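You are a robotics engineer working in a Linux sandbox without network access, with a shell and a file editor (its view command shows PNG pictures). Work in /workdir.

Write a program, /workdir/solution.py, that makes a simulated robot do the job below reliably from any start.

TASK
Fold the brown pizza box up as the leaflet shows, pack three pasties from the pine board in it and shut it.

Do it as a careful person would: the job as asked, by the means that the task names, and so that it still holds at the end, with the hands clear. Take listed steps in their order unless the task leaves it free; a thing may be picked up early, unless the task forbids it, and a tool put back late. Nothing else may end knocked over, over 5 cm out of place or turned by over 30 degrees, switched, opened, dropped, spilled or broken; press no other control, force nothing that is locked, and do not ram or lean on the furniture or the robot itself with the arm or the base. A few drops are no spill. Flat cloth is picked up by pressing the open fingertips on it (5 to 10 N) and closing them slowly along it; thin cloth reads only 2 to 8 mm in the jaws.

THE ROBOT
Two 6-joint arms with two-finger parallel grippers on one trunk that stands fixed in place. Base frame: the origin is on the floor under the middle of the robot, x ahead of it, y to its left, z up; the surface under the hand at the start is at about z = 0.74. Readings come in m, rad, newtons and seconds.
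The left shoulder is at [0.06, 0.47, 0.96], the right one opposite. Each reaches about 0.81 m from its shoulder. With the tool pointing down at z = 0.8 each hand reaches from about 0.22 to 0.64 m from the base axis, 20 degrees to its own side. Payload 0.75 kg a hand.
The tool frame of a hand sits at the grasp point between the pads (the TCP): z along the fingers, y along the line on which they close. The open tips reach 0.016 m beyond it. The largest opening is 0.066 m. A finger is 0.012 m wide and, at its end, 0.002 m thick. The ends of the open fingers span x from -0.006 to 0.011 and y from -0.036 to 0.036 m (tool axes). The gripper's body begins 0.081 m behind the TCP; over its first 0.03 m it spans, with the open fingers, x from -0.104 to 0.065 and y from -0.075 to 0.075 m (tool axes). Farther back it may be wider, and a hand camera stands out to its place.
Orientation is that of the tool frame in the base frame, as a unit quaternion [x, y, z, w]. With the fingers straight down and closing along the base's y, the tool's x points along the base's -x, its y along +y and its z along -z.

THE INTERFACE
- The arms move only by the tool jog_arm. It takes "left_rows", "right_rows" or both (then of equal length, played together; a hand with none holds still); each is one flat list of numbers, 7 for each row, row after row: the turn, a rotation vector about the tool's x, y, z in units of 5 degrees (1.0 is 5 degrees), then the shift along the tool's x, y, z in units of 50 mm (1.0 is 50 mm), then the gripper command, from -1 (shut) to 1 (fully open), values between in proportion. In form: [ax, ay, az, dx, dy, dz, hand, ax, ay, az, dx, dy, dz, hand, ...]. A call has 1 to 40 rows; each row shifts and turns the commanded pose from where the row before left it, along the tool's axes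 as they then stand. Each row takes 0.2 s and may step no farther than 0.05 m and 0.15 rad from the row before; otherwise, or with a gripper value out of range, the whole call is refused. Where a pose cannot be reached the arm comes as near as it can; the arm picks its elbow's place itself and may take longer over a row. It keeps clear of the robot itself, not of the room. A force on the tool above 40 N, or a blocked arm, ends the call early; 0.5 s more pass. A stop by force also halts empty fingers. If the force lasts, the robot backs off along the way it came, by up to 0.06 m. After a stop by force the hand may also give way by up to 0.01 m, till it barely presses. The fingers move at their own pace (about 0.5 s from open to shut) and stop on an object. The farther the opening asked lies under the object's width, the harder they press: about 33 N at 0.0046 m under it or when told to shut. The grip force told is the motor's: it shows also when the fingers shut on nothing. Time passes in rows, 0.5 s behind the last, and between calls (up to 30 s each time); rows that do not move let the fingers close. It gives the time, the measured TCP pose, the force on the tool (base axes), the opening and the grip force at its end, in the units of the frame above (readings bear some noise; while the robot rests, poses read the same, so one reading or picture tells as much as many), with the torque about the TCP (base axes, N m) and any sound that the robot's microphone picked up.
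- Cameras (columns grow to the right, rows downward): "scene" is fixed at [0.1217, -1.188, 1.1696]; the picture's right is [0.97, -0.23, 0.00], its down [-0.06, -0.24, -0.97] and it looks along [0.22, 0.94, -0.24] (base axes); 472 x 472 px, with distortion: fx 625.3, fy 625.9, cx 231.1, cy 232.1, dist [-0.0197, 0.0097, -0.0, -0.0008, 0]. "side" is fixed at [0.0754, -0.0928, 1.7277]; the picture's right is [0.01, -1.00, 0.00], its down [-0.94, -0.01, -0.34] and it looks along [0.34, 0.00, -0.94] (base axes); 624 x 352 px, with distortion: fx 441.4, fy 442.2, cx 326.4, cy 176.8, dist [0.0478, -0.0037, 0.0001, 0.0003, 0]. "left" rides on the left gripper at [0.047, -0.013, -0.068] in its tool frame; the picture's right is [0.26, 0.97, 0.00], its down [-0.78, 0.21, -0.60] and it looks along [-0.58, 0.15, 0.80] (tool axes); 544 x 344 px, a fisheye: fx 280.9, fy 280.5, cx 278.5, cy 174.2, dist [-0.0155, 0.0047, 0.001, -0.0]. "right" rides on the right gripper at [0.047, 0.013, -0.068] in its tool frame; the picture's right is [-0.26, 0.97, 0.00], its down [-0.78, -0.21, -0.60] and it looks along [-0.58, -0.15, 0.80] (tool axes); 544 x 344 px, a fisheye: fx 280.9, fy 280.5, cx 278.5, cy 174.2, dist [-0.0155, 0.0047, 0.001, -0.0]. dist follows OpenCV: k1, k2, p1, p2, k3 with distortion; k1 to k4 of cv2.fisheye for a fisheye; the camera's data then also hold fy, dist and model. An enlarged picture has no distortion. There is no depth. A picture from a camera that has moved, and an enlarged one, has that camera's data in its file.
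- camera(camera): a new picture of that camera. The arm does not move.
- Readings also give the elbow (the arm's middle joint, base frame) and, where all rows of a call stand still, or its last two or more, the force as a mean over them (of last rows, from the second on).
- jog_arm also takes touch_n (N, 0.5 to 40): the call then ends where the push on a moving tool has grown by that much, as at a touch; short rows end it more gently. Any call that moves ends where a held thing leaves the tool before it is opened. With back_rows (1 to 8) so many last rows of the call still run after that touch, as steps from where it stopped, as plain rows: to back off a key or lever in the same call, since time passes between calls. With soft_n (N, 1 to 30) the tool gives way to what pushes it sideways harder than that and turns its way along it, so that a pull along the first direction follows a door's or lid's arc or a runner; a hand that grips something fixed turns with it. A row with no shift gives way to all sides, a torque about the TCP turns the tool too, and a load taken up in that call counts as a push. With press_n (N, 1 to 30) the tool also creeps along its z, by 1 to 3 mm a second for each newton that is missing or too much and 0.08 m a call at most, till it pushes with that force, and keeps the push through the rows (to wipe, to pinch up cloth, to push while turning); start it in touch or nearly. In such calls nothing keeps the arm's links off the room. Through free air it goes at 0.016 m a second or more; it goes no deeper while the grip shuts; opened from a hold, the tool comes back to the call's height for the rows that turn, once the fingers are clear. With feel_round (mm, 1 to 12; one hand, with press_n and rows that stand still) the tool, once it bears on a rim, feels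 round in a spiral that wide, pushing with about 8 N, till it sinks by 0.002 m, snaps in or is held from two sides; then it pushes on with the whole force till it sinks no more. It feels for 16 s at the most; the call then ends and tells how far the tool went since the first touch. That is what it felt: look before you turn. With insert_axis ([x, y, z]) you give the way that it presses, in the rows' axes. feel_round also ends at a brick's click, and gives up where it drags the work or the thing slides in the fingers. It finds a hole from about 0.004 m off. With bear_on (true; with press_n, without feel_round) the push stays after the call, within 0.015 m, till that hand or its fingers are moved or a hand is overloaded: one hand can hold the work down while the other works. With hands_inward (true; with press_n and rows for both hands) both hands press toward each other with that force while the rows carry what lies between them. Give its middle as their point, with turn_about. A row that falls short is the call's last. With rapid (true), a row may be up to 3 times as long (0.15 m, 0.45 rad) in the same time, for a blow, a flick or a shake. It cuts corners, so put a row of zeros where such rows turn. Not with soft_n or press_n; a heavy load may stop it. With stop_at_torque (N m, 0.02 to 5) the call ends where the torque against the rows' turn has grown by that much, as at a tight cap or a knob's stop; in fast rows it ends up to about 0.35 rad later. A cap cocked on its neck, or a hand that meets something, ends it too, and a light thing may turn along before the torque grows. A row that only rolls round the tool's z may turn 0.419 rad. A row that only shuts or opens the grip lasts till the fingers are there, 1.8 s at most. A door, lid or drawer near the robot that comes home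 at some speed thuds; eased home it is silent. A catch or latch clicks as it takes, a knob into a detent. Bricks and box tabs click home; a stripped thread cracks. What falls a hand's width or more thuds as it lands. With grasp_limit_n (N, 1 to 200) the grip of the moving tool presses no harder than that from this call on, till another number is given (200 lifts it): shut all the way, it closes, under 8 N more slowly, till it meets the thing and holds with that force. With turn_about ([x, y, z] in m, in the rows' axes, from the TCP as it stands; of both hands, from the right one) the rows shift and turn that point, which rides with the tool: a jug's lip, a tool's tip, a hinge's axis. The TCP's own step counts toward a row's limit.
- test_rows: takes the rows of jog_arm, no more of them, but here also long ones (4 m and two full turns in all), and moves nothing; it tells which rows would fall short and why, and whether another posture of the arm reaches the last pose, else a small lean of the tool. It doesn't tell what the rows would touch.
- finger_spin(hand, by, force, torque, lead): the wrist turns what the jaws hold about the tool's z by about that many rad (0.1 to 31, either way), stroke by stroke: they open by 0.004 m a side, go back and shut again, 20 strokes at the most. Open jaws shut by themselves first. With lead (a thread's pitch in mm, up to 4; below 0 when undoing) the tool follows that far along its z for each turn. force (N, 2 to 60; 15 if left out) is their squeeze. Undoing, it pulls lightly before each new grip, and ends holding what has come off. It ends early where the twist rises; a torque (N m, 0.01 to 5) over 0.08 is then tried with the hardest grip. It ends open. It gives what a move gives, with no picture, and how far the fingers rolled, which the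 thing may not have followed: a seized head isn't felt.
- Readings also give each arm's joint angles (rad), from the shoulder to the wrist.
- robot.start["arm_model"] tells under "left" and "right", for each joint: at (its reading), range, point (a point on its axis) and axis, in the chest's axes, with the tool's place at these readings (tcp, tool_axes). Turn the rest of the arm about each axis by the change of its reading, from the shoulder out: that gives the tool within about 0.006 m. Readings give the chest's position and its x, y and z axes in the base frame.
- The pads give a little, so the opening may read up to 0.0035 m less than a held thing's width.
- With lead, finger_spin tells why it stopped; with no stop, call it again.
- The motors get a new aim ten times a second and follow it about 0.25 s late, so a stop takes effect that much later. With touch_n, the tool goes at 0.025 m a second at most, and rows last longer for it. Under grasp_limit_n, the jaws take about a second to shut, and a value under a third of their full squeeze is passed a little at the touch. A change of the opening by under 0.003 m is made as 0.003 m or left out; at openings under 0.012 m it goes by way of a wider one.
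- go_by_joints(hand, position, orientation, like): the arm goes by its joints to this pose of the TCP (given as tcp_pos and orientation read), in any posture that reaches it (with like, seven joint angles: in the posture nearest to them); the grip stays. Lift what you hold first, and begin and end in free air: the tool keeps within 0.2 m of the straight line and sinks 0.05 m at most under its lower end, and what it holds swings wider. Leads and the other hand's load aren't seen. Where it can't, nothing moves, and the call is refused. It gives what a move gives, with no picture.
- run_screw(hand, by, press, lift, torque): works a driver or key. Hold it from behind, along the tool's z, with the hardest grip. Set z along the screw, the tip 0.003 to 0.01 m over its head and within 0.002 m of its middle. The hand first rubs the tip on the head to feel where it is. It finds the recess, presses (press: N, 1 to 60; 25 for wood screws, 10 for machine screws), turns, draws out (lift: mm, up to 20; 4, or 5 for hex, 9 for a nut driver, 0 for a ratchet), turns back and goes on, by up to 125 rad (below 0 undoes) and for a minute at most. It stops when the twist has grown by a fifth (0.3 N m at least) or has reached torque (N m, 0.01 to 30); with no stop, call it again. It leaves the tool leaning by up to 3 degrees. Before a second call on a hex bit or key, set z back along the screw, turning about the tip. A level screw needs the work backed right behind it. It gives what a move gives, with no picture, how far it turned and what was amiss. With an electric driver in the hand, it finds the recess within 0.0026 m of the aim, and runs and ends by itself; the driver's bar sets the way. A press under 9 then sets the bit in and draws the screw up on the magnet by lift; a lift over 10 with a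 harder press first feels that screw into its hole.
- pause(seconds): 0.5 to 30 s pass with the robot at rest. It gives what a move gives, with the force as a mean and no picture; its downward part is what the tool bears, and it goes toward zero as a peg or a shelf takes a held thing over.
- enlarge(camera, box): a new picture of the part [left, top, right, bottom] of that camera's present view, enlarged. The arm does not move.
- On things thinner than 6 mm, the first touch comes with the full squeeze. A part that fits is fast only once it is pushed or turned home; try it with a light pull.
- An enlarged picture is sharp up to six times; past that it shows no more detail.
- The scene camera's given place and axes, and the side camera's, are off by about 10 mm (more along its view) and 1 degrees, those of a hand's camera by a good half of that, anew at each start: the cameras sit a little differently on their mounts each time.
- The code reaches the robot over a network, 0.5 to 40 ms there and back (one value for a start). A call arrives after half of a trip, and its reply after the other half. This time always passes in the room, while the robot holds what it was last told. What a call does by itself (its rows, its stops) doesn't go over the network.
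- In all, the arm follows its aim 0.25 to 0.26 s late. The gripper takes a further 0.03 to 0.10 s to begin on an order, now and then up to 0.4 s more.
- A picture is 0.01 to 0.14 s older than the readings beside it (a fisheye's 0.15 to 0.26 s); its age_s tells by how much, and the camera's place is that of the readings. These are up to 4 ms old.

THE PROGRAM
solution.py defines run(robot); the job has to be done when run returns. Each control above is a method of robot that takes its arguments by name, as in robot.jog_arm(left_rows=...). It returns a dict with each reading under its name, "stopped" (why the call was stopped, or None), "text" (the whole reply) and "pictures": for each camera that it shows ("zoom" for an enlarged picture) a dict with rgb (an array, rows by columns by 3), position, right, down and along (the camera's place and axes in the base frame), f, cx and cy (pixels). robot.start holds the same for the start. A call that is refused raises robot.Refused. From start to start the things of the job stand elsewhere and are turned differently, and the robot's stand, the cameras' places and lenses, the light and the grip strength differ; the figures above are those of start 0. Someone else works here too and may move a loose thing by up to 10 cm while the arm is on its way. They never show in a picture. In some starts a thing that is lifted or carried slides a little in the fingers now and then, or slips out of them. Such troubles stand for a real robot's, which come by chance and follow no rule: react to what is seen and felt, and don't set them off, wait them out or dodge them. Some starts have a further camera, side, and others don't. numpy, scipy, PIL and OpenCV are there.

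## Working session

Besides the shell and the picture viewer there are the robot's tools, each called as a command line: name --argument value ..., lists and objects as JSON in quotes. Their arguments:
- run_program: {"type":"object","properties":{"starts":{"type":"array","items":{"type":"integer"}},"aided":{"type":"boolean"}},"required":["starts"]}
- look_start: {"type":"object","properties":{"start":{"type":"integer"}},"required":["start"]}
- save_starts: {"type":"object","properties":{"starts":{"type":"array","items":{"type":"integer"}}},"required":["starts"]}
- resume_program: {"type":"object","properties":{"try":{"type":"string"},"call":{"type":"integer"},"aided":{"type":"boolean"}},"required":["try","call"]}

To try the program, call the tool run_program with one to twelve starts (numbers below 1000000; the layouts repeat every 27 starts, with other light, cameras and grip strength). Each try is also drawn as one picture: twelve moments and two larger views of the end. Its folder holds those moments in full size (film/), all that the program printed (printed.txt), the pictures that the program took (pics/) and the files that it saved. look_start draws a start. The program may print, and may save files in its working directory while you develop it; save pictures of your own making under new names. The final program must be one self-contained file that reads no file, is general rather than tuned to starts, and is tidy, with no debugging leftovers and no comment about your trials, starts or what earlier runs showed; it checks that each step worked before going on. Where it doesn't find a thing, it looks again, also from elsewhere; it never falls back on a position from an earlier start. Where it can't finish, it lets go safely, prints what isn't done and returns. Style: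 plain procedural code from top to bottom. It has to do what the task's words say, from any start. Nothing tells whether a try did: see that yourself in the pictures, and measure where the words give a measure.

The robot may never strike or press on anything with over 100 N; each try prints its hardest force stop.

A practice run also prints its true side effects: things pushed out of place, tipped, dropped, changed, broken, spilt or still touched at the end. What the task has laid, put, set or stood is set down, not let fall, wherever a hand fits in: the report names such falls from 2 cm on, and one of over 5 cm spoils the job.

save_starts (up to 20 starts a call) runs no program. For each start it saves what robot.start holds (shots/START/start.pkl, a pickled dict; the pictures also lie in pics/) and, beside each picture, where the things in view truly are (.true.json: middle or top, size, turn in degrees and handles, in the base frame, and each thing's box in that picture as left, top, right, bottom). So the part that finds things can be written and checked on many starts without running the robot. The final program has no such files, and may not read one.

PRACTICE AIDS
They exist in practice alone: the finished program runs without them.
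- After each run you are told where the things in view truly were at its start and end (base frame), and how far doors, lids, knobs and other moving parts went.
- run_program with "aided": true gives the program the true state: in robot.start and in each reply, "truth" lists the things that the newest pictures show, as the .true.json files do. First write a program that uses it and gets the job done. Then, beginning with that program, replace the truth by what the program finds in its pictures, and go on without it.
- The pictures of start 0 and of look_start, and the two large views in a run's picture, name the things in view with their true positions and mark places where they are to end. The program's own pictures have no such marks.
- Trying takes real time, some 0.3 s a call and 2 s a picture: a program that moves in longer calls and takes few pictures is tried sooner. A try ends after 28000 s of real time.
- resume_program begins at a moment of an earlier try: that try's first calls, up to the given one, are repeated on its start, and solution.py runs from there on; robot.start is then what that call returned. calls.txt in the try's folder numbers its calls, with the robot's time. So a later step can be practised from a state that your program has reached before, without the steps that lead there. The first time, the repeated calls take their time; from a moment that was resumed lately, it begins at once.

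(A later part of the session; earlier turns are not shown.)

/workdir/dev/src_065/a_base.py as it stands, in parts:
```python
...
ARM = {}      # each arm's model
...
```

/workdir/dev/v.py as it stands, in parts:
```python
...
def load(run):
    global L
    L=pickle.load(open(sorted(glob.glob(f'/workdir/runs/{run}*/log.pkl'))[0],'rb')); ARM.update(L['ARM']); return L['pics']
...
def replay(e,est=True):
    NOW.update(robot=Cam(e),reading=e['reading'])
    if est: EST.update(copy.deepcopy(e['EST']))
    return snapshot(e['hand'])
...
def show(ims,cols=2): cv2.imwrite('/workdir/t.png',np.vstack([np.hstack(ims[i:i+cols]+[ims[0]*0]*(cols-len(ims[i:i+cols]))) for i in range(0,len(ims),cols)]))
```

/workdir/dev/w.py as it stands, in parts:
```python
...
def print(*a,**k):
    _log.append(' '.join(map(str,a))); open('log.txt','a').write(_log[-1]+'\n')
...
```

View /workdir/leaf.png

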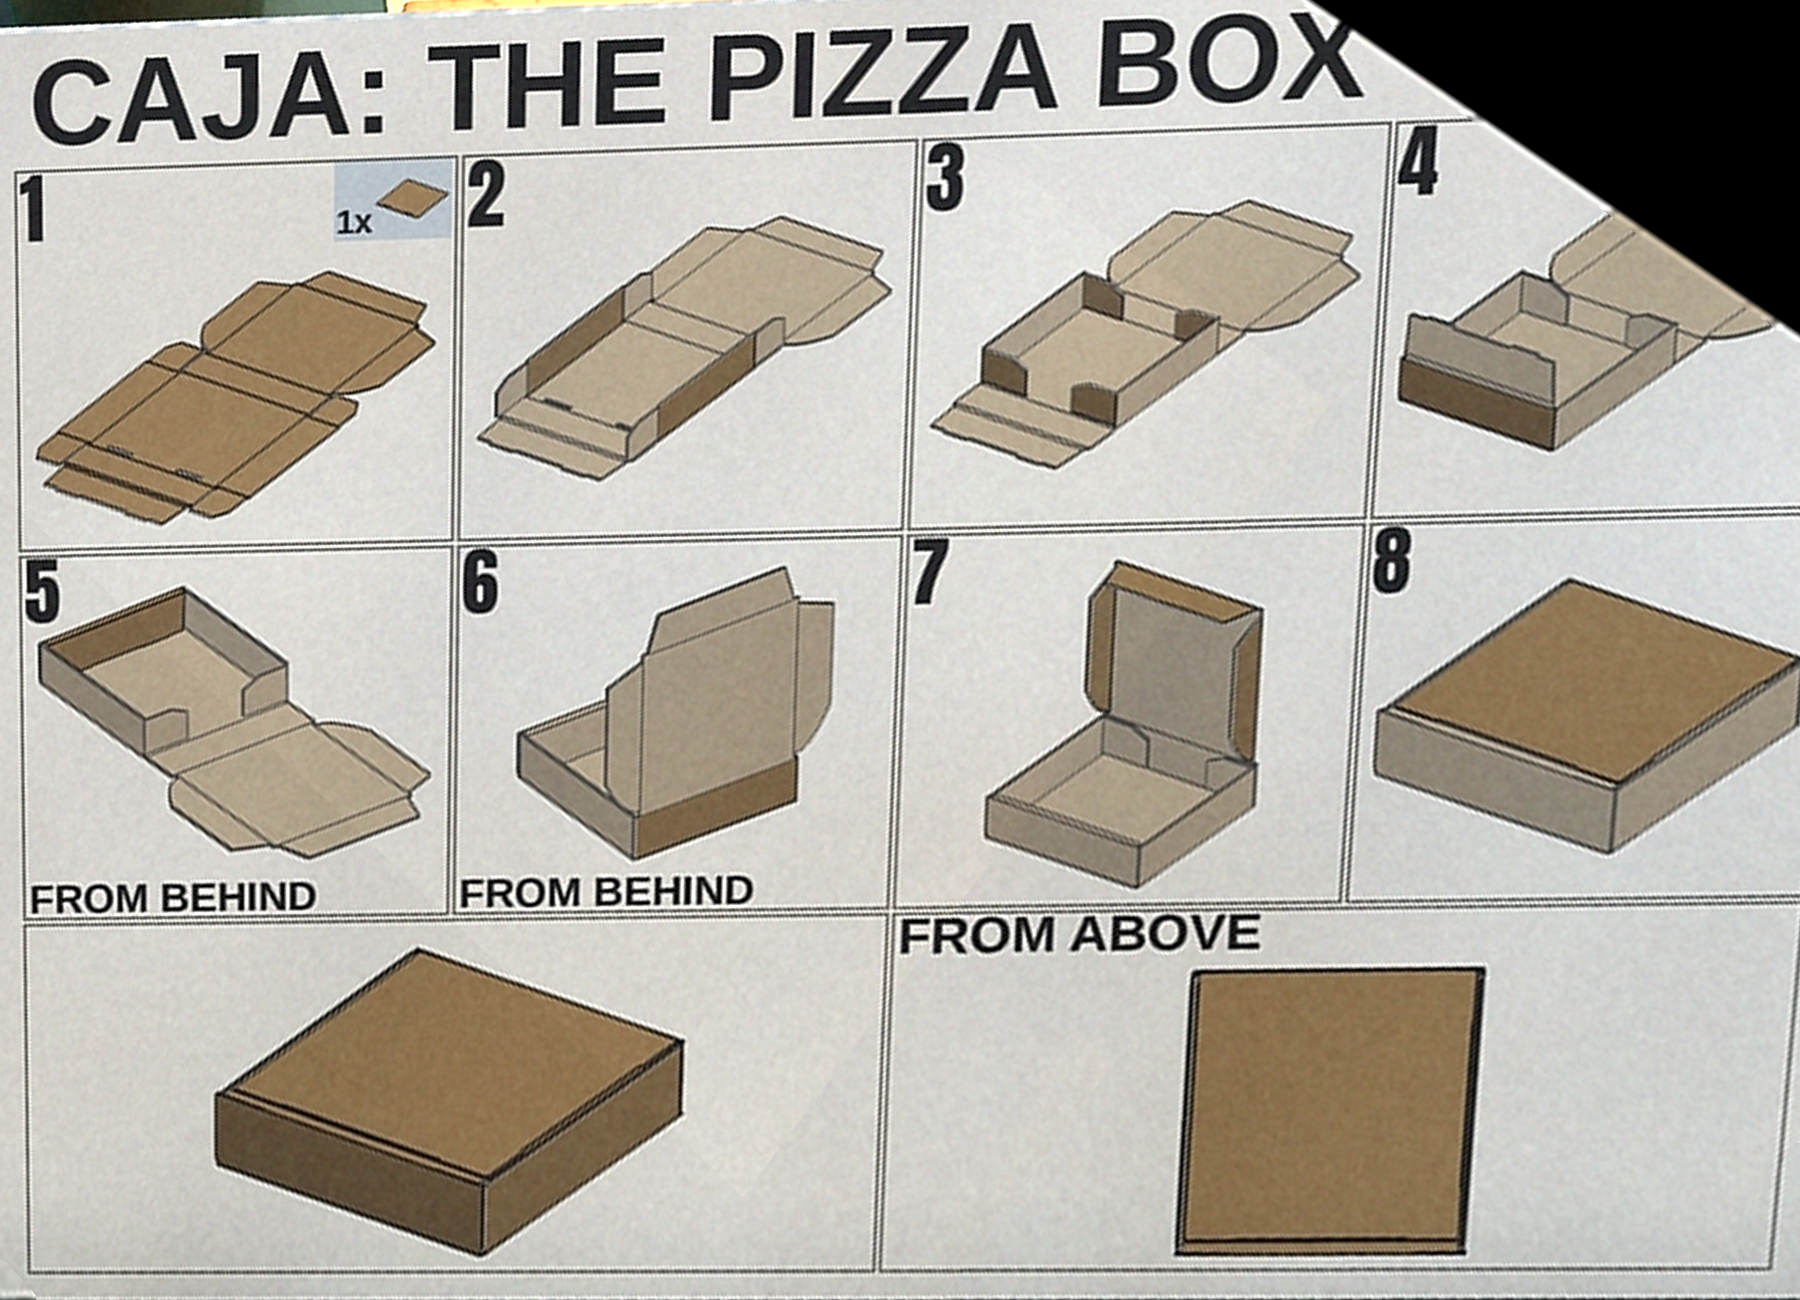

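run_program --starts '[10,11]'

```text
start 10: the program ran to its end; ended at 704 s after 356 calls; force stops 1, the hardest at 40 N; side effects: none; picture: runs/066_start10/film.png
truly, at the start (base frame, m): brown pizza box middle [0.374, -0.042, 0.741], turned -24.0 degrees; pasty middle [0.289, -0.34, 0.764], turned -81.0 degrees; brown pizza box inside top [0.375, -0.04, 0.743], turned -24.0 degrees; pasty middle [0.449, -0.333, 0.764], turned -84.0 degrees; pasty middle [0.369, -0.336, 0.764], turned -92.0 degrees; brown pizza box left side middle [0.268, 0.005, 0.741], turned to 0.0 degrees (shut 90.0, open 0.0); brown pizza box left front ear middle [0.219, -0.107, 0.741], turned to -0.0 degrees (shut 90.0, open 0.0); brown pizza box front wall middle [0.325, -0.152, 0.741], turned to -0.0 degrees (shut 90.0, open 0.0); brown pizza box wall top middle [0.314, -0.177, 0.741], turned to -0.0 degrees (shut 90.0, open 0.0); pine board middle [0.369, -0.336, 0.746], turned -87.0 degrees; brown pizza box inner wall middle [0.303, -0.202, 0.741], turned to 0.0 degrees (shut 90.0, open 0.0); brown pizza box left back ear middle [0.317, 0.115, 0.741], turned to 0.0 degrees (shut 90.0, open 0.0); brown pizza box back wall middle [0.423, 0.069, 0.741], turned to -0.0 degrees (shut 90.0, open 0.0); brown pizza box right side middle [0.48, -0.089, 0.741], turned to 0.0 degrees (shut 90.0, open 0.0); brown pizza box right front ear middle [0.43, -0.201, 0.741], turned to -0.0 degrees (shut 90.0, open 0.0); brown pizza box right back ear middle [0.528, 0.021, 0.741], turned to 0.0 degrees (shut 90.0, open 0.0)
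truly, at the end (base frame, m): brown pizza box middle [0.373, -0.06, 0.741], turned 0.0 degrees; pasty middle [0.34, -0.085, 0.755], turned -90.0 degrees; brown pizza box inside top [0.373, -0.059, 0.743], turned 0.0 degrees; pasty middle [0.406, -0.085, 0.755], turned -90.0 degrees; pasty middle [0.373, -0.002, 0.755], turned 180.0 degrees; brown pizza box wall top middle [0.373, -0.154, 0.79], turned to 89.3 degrees (shut 90.0, open 0.0); brown pizza box front wall middle [0.373, -0.157, 0.766], turned to 89.4 degrees (shut 90.0, open 0.0); brown pizza box lid flap middle [0.373, -0.146, 0.768], turned to 86.6 degrees (shut 90.0, open 0.0); brown pizza box inner wall middle [0.373, -0.15, 0.766], turned to 89.8 degrees (shut 90.0, open 0.0); brown pizza box left front ear middle [0.31, -0.154, 0.766], turned to 89.6 degrees (shut 90.0, open 0.0); brown pizza box right front ear middle [0.436, -0.154, 0.766], turned to 89.6 degrees (shut 90.0, open 0.0); brown pizza box lid middle [0.373, -0.053, 0.789], turned to 93.0 degrees (shut 90.0, open 0.0); brown pizza box left lid wing middle [0.288, -0.056, 0.77], turned to 95.9 degrees (shut 90.0, open 0.0); brown pizza box left side middle [0.281, -0.06, 0.766], turned to 89.3 degrees (shut 90.0, open 0.0); brown pizza box right lid wing middle [0.458, -0.057, 0.77], turned to 95.5 degrees (shut 90.0, open 0.0); pine board middle [0.366, -0.336, 0.746], turned -87.0 degrees
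truly, parts that move: brown pizza box left side turns from 90 (shut) to 0 (open) degrees: 0 at the start, 0 to 145.9 on the way, 89.3 at the end; brown pizza box left front ear turns from 90 (shut) to 0 (open) degrees: -0 at the start, -27 to 153.2 on the way, 89.6 at the end; brown pizza box front wall turns from 90 (shut) to 0 (open) degrees: -0 at the start, -0 to 90.5 on the way, 89.4 at the end; brown pizza box wall top turns from 90 (shut) to 0 (open) degrees: -0 at the start, -0.1 to 96.9 on the way, 89.3 at the end; brown pizza box inner wall turns from 90 (shut) to 0 (open) degrees: 0 at the start, 0 to 112.8 on the way, 89.8 at the end; brown pizza box left back ear turns from 90 (shut) to 0 (open) degrees: 0 at the start, -27.2 to 164.3 on the way, 89.4 at the end; brown pizza box back wall turns from 90 (shut) to 0 (open) degrees: -0 at the start, -0.1 to 90.5 on the way, 87.4 at the end; brown pizza box right side turns from 90 (shut) to 0 (open) degrees: 0 at the start, 0 to 140.3 on the way, 89.3 at the end
stroke: stopped in row 8 (right hand): the force on the tool passed its limit at 40 N (the readings are from after the stop); the commanded pose is now the measured one
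squeeze_wing: the near wing is not in the jaws
carry_pasty: the pasty is not in the jaws
The box is folded, packed and shut.

start 11: the program ran to its end; ended at 663 s after 337 calls; force stops 1, the hardest at 40 N; side effects: none; picture: runs/066_start11/film.png
truly, at the start (base frame, m): brown pizza box middle [0.412, -0.026, 0.741], turned 37.0 degrees; pasty middle [0.296, -0.314, 0.764], turned -89.0 degrees; brown pizza box inside top [0.411, -0.025, 0.743], turned 37.0 degrees; pasty middle [0.376, -0.321, 0.764], turned -100.0 degrees; pasty middle [0.456, -0.328, 0.764], turned -92.0 degrees; brown pizza box left back ear middle [0.247, 0.0, 0.741], turned to 0.0 degrees (shut 90.0, open 0.0); brown pizza box left side middle [0.32, -0.096, 0.741], turned to 0.0 degrees (shut 90.0, open 0.0); brown pizza box back wall middle [0.339, 0.07, 0.741], turned to -0.0 degrees (shut 90.0, open 0.0); brown pizza box left lid wing middle [0.182, 0.1, 0.741], turned to 0.0 degrees (shut 90.0, open 0.0); pine board middle [0.376, -0.321, 0.746], turned -95.0 degrees; brown pizza box left front ear middle [0.394, -0.193, 0.741], turned to -0.0 degrees (shut 90.0, open 0.0); brown pizza box lid middle [0.269, 0.162, 0.741], turned to 0.0 degrees (shut 90.0, open 0.0); brown pizza box front wall middle [0.485, -0.122, 0.741], turned to -0.0 degrees (shut 90.0, open 0.0); brown pizza box right back ear middle [0.431, 0.14, 0.741], turned to 0.0 degrees (shut 90.0, open 0.0); brown pizza box right side middle [0.504, 0.044, 0.741], turned to 0.0 degrees (shut 90.0, open 0.0); brown pizza box wall top middle [0.502, -0.144, 0.741], turned to -0.0 degrees (shut 90.0, open 0.0)
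truly, at the end (base frame, m): brown pizza box middle [0.374, -0.06, 0.741], turned -1.0 degrees; pasty middle [0.356, -0.119, 0.754], turned -8.0 degrees; brown pizza box inside top [0.374, -0.058, 0.743], turned -1.0 degrees; pasty middle [0.407, -0.084, 0.755], turned -91.0 degrees; pasty middle [0.373, 0.001, 0.755], turned 179.0 degrees; brown pizza box wall top middle [0.372, -0.153, 0.79], turned to 90.2 degrees (shut 90.0, open 0.0); brown pizza box lid flap middle [0.372, -0.145, 0.771], turned to 87.2 degrees (shut 90.0, open 0.0); brown pizza box front wall middle [0.372, -0.156, 0.766], turned to 89.4 degrees (shut 90.0, open 0.0); brown pizza box inner wall middle [0.372, -0.149, 0.766], turned to 89.0 degrees (shut 90.0, open 0.0); brown pizza box left front ear middle [0.31, -0.152, 0.766], turned to 89.6 degrees (shut 90.0, open 0.0); brown pizza box right front ear middle [0.435, -0.154, 0.766], turned to 89.6 degrees (shut 90.0, open 0.0); brown pizza box lid middle [0.374, -0.053, 0.79], turned to 92.4 degrees (shut 90.0, open 0.0); brown pizza box left lid wing middle [0.289, -0.054, 0.771], turned to 95.2 degrees (shut 90.0, open 0.0); brown pizza box left side middle [0.282, -0.058, 0.766], turned to 89.2 degrees (shut 90.0, open 0.0); pine board middle [0.374, -0.321, 0.746], turned -95.0 degrees; brown pizza box right lid wing middle [0.459, -0.057, 0.771], turned to 95.6 degrees (shut 90.0, open 0.0)
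truly, parts that move: brown pizza box left back ear turns from 90 (shut) to 0 (open) degrees: 0 at the start, -24.9 to 167.1 on the way, 89.4 at the end; brown pizza box left side turns from 90 (shut) to 0 (open) degrees: 0 at the start, 0 to 145.1 on the way, 89.2 at the end; brown pizza box back wall turns from 90 (shut) to 0 (open) degrees: -0 at the start, -0.1 to 90.5 on the way, 87.4 at the end; brown pizza box left lid wing turns from 90 (shut) to 0 (open) degrees: 0 at the start, -0.1 to 172 on the way, 95.2 at the end; brown pizza box left front ear turns from 90 (shut) to 0 (open) degrees: -0 at the start, -24.9 to 157.2 on the way, 89.6 at the end; brown pizza box lid turns from 90 (shut) to 0 (open) degrees: 0 at the start, -2.3 to 92.8 on the way, 92.4 at the end; brown pizza box front wall turns from 90 (shut) to 0 (open) degrees: -0 at the start, -0 to 90.6 on the way, 89.4 at the end; brown pizza box right back ear turns from 90 (shut) to 0 (open) degrees: 0 at the start, -14.5 to 169 on the way, 89.4 at the end
prise_wall: stopped in row 6 (left hand): the force on the tool passed its limit at 40 N (the readings are from after the stop); the commanded pose is now the measured one
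carry_pasty: stopped in row 11 (right hand): the held thing left the tool; the commanded pose is now the measured one
The box is folded, packed and shut.
```

```bash
cd /workdir; cp solution.py dev/solution_066.py; ls runs/066_start10 runs/066_start10/pics | head -40; head -30 runs/066_start10/calls.txt | cut -c1-220; cat dev/v.py; cat dev/lg.py; cat dev/ed.py; cat dev/mont.py
```

```text
runs/066_start10:
calls.txt
film
film.png
pics
printed.txt
solution.py

runs/066_start10/pics:
000_left.json
000_left.png
000_right.json
000_right.png
000_scene.json
000_scene.png
000_side.json
000_side.png
002_left.json
002_left.png
003_right.json
003_right.png
006_left.json
006_left.png
007_right.json
007_right.png
009_left.json
009_left.png
010_right.json
010_right.png
013_left.json
013_left.png
014_right.json
014_right.png
016_left.json
016_left.png
017_right.json
017_right.png
029_right.json
029_right.png
030_left.json
1 2.6 s jog_arm
2 2.6 s camera
3 3.3 s camera
4 7.4 s jog_arm
5 7.4 s camera
6 7.6 s camera
7 9.7 s jog_arm
8 9.7 s camera
9 9.8 s camera
10 12.7 s jog_arm
11 12.7 s camera
12 12.8 s camera
13 14.7 s jog_arm
14 14.7 s camera
15 14.8 s camera
16 17.1 s jog_arm
17 19.3 s jog_arm
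18 20.5 s jog_arm
19 21.8 s jog_arm
20 23.4 s jog_arm
21 24.5 s jog_arm
22 25.9 s jog_arm
23 27.4 s jog_arm
24 29.2 s jog_arm
25 29.2 s camera
26 29.3 s camera
27 31.6 s jog_arm
28 35.0 s jog_arm
29 36.1 s jog_arm
30 38.1 s jog_arm
# offline replay of logged pictures
exec(open('/workdir/dev/h.py').read())
def load(run):
    global L
    L=pickle.load(open(sorted(glob.glob(f'/workdir/runs/{run}*/log.pkl'))[0],'rb')); ARM.update(L['ARM']); return L['pics']
class Cam:
    def __init__(s,e): s.e=e
    def camera(s,camera): return dict(pictures={camera:s.e['pic']})
def replay(e,est=True):
    NOW.update(robot=Cam(e),reading=e['reading'])
    if est: EST.update(copy.deepcopy(e['EST']))
    return snapshot(e['hand'])
def overlay(p,scale=2,wire=False):
    im=cv2.resize((255*(p['rgb'][...,::-1]/255.)**(1/1.3)).astype(np.uint8),None,fx=scale,fy=scale,interpolation=cv2.INTER_CUBIC)
    view,frames=viewpoint(p,EST['x'])[0],panel_frames(EST['x'])
    if wire:
        for q in project(p,view,placed(frames,EDGE_POINTS+[0,0,1.5],EDGE_OWNERS)): cv2.circle(im,tuple(np.int32((q+.5)*scale)),1,(255,0,0),-1)
    flat,own,px,nr=silhouette(p,view,frames); off,found=card_edges(p,px,nr,3)
    wrong=(sample(p['table'],px-4*nr)>0.7)|(sample(p['card'],px+4*nr)>0.7)
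    for q,f,w in zip(px,found,wrong): cv2.circle(im,tuple(np.int32((q+.5)*scale)),2,(0,0,255) if w else (0,255,0) if f else (0,255,255),-1)
    return im
def show(ims,cols=2): cv2.imwrite('/workdir/t.png',np.vstack([np.hstack(ims[i:i+cols]+[ims[0]*0]*(cols-len(ims[i:i+cols]))) for i in range(0,len(ims),cols)]))
# per-call truth and fingertips: lg.py run first last names...
import sys
exec(open('/workdir/dev/v.py').read())
run,a,b=sys.argv[1],int(sys.argv[2]),int(sys.argv[3]); names=[n.replace('_',' ') for n in sys.argv[4:]]
P=load(run); M=pickle.load(open(sorted(glob.glob(f'/workdir/runs/{run}*/marks.pkl'))[0],'rb'))
E=sorted([(p['n']-1,i,p['EST']) for i,p in enumerate(P)]+[(m['n'],1e6,m['EST']) for m in M.values()],key=lambda e:e[:2])
for e in L['log']:
    if a<=e['n']<=b:
        EST.update(next((x[2] for x in E if x[0]>=e['n']),E[-1][2]) if 0 else [x[2] for x in E if x[0]<e['n']][-1]); NOW['reading']=e['r']; DEV['truth']=e['truth']
        print(e['n'],f"{e['r']['time_s']:.0f}s",*[f"{h[0].upper()}{tip(h).round().astype(int).tolist()} F{np.array(e['r'][h+'_force']).round().astype(int).tolist()} w{opening(h):.0f}" for h in HANDS],'|',*[e['truth'].get(n) for n in names],tb())
def sub(f,a,b,n=1):
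    s=open('/workdir/src/'+f).read(); assert s.count(a)==n,(f,a,s.count(a)); open('/workdir/src/'+f,'w').write(s.replace(a,b))
def cut(f,a,b,new):
    s=open('/workdir/src/'+f).read(); i=s.index(a); j=s.index(b,i) if b else len(s); open('/workdir/src/'+f,'w').write(s[:i]+new+s[j:]); return s[i:j]
import sys,glob,cv2,numpy as np
def mont(files,cols,out='t.png',h=None,gain=1.0):
    ims=[cv2.imread(f) for f in files]
    h=h or max(i.shape[0] for i in ims)
    ims=[cv2.resize(i,(int(i.shape[1]*h/i.shape[0]),h),interpolation=cv2.INTER_AREA if i.shape[0]>h else cv2.INTER_CUBIC) for i in ims]
    for i,f in zip(ims,files):
        i[:]=(255*(i/255.)**(1/gain)).astype(np.uint8); cv2.putText(i,f.split('/')[-1][:-4],(4,16),0,0.5,(0,255,255),1)
    rows=[np.hstack(ims[i:i+cols]) for i in range(0,len(ims),cols)]
    W=max(r.shape[1] for r in rows)
    cv2.imwrite(out,np.vstack([np.pad(r,((0,0),(0,W-r.shape[1]),(0,0))) for r in rows]))
if __name__=='__main__':
    run=sorted(glob.glob('runs/%s*'%sys.argv[1]))[-1] if sys.argv[1]!='last' else sorted(glob.glob('runs/*'))[-1]
    fs=[f for f in sorted(glob.glob(run+'/pics/*%s.png'%sys.argv[2])) if '/000_' not in f]
    if len(sys.argv)>6: fs=eval('fs[%s]'%sys.argv[6])
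    mont(fs,int(sys.argv[3]),h=int(sys.argv[4]) if len(sys.argv)>4 else None,gain=float(sys.argv[5]) if len(sys.argv)>5 else 1.3)
```

```bash
cd /workdir; cat > dev/t5.py <<'E'
exec(open('/workdir/dev/v.py').read())
import sys
ims=[]
for run,ns in (('065_start1',(245,247,269,316)),('065_start6',(249,251))):
    P=load(run)
    for e in P:
        if e['n'] in ns:
            p=replay(e); im=p['rgb'][...,::-1].copy(); m=np.dstack([p['pasty']*255]*3).astype(np.uint8)
            ims+= [im,m]
show(ims,4)
E
python dev/t5.py
```

```text
(no output)
```

View /workdir/t.png

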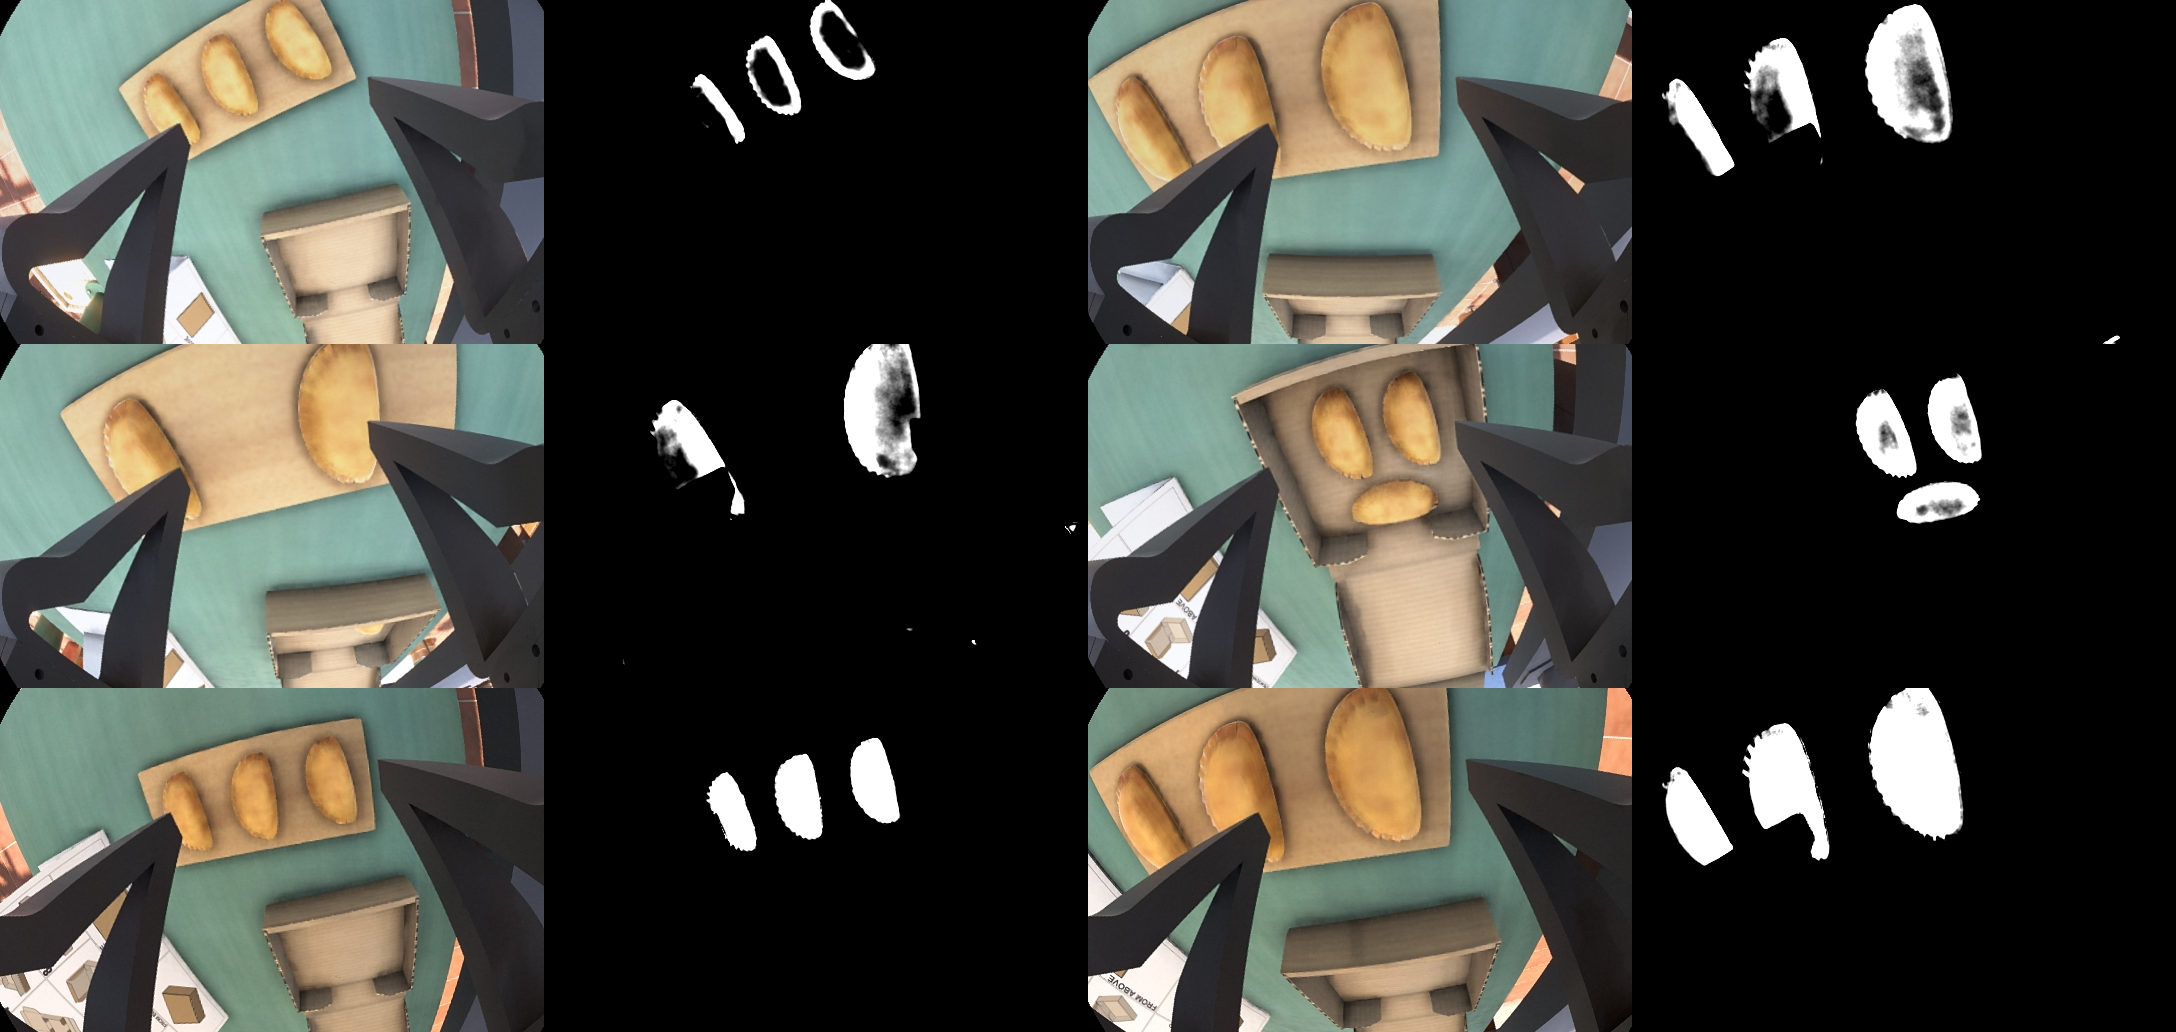

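```bash
cd /workdir; cat > dev/t6.py <<'E'
exec(open('/workdir/dev/v.py').read())
import matplotlib; matplotlib.use('Agg'); import matplotlib.pyplot as plt
runs=['062_start2','062_start4','065_start1','065_start5','065_start6','065_start7']
fig,ax=plt.subplots(3,6,figsize=(21,11))
for k,run in enumerate(runs):
    P=load(run); M=pickle.load(open(f'/workdir/runs/{run}/marks.pkl','rb')); n0=[m['n'] for n,m in M.items() if n.startswith('carry')][0]
    A={'p':[],'o':[]}
    for e in P:
        if e['hand']=='right' and n0<e['n']<n0+24:
            p=replay(e); im=cv2.GaussianBlur(p['rgb'].astype(np.float32),(0,0),0.7)+4
            m=ndimage.binary_fill_holes(ndimage.binary_closing(p['pasty']>.5,iterations=8)); 
            col=np.dstack([np.log(im[...,0]/im[...,1])-ARM['right']['table'][0],np.log(im[...,1]/im[...,2])-ARM['right']['table'][1],im[...,1]])
            A['p'].append(col[ndimage.binary_erosion(m,iterations=3)][::7]); A['o'].append(col[(col[...,0]>.15)&~ndimage.binary_dilation(m,iterations=5)&(im[...,1]>40)&(np.mgrid[0:344,0:544][1]<440)][::15])
    for key,c in (('o','k'),('p','r')):
        a=np.vstack(A[key]); ax[0,k].plot(a[:,2],a[:,1],c+',',alpha=.5); ax[1,k].plot(a[:,2],a[:,0],c+',',alpha=.5); ax[2,k].plot(a[:,0],a[:,1],c+',',alpha=.5)
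    ax[0,k].set_title(run+str(ARM['right']['table'].round(2).tolist())[:40],fontsize=8); ax[0,k].axis([30,255,-.1,1]); ax[1,k].axis([30,255,0,.9]); ax[2,k].axis([0,.9,-.1,1])
    for a in ax[:,k]: a.grid()
plt.tight_layout(); plt.savefig('/workdir/t.png',dpi=80)
E
python dev/t6.py
```

```text
Traceback (most recent call last):
  File "/workdir/dev/t6.py", line 2, in <module>
    import matplotlib; matplotlib.use('Agg'); import matplotlib.pyplot as plt
    ^^^^^^^^^^^^^^^^^
ModuleNotFoundError: No module named 'matplotlib'
```

View /workdir/t.png

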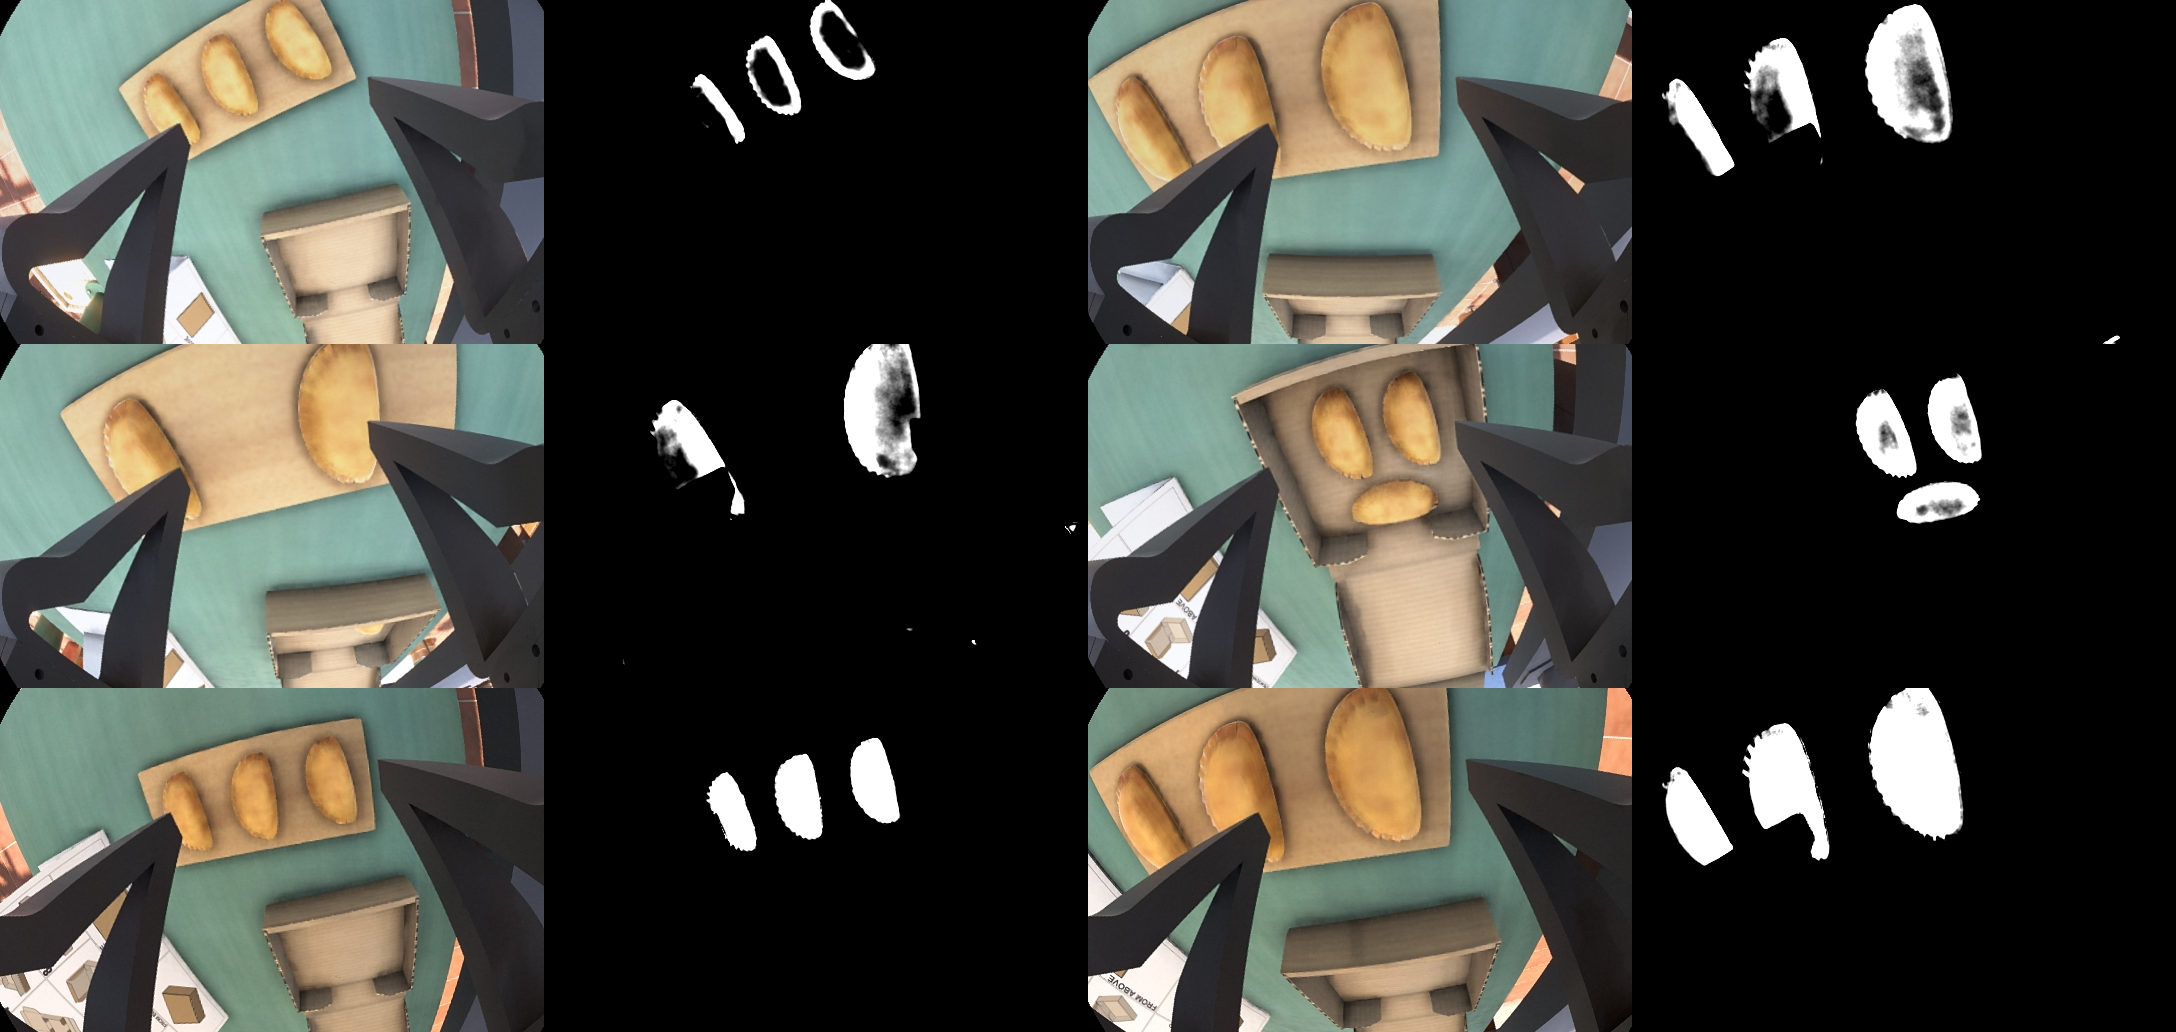

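```bash
cd /workdir; cat > dev/t6.py <<'E'
exec(open('/workdir/dev/v.py').read())
runs=['062_start2','062_start4','065_start1','065_start5','065_start6','065_start7']
ims=[]
def plot(A,ix,iy,xr,yr,title):
    im=np.full((300,300,3),255,np.uint8)
    for y in np.arange(0,1,.1): cv2.line(im,(0,int(300-300*(y-yr[0])/(yr[1]-yr[0]))),(300,int(300-300*(y-yr[0])/(yr[1]-yr[0]))),(220,220,220))
    for key,c in (('o',(0,0,0)),('p',(0,0,255))):
        a=np.vstack(A[key]); X=np.clip((a[:,ix]-xr[0])/(xr[1]-xr[0])*299,0,299).astype(int); Y=np.clip(299-(a[:,iy]-yr[0])/(yr[1]-yr[0])*299,0,299).astype(int); im[Y,X]=c
    cv2.putText(im,title,(2,12),0,.4,(255,0,0)); im[:,0]=0; return im
rows=[[],[]]
for k,run in enumerate(runs):
    P=load(run); M=pickle.load(open(f'/workdir/runs/{run}/marks.pkl','rb')); n0=[m['n'] for n,m in M.items() if n.startswith('carry')][0]
    A={'p':[],'o':[]}
    for e in P:
        if e['hand']=='right' and n0<e['n']<n0+24:
            p=replay(e); im=cv2.GaussianBlur(p['rgb'].astype(np.float32),(0,0),0.7)+4
            m=ndimage.binary_fill_holes(ndimage.binary_closing(p['pasty']>.5,iterations=8)); 
            col=np.dstack([np.log(im[...,0]/im[...,1])-ARM['right']['table'][0],np.log(im[...,1]/im[...,2])-ARM['right']['table'][1],im[...,1]])
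            A['p'].append(col[ndimage.binary_erosion(m,iterations=3)][::7]); A['o'].append(col[(col[...,0]>.15)&~ndimage.binary_dilation(m,iterations=5)&(im[...,1]>40)&(np.mgrid[0:344,0:544][1]<440)][::15])
    rows[0].append(plot(A,2,1,(30,255),(-.1,.9),run+' yellow')); rows[1].append(plot(A,2,0,(30,255),(-.1,.9),'warm')); print(run,np.round(ARM['right']['table'],2).tolist())
show(rows[0]+rows[1],6)
E
python dev/t6.py
```

```text
062_start2 [-0.25999999046325684, 0.15000000596046448, 5.0]
062_start4 [-0.3199999928474426, 0.029999999329447746, 5.190000057220459]
065_start1 [-0.23999999463558197, 0.05999999865889549, 5.28000020980835]
065_start5 [-0.25, 0.10999999940395355, 5.139999866485596]
065_start6 [-0.23000000417232513, 0.10000000149011612, 4.960000038146973]
065_start7 [-0.3400000035762787, 0.03999999910593033, 5.190000057220459]
```

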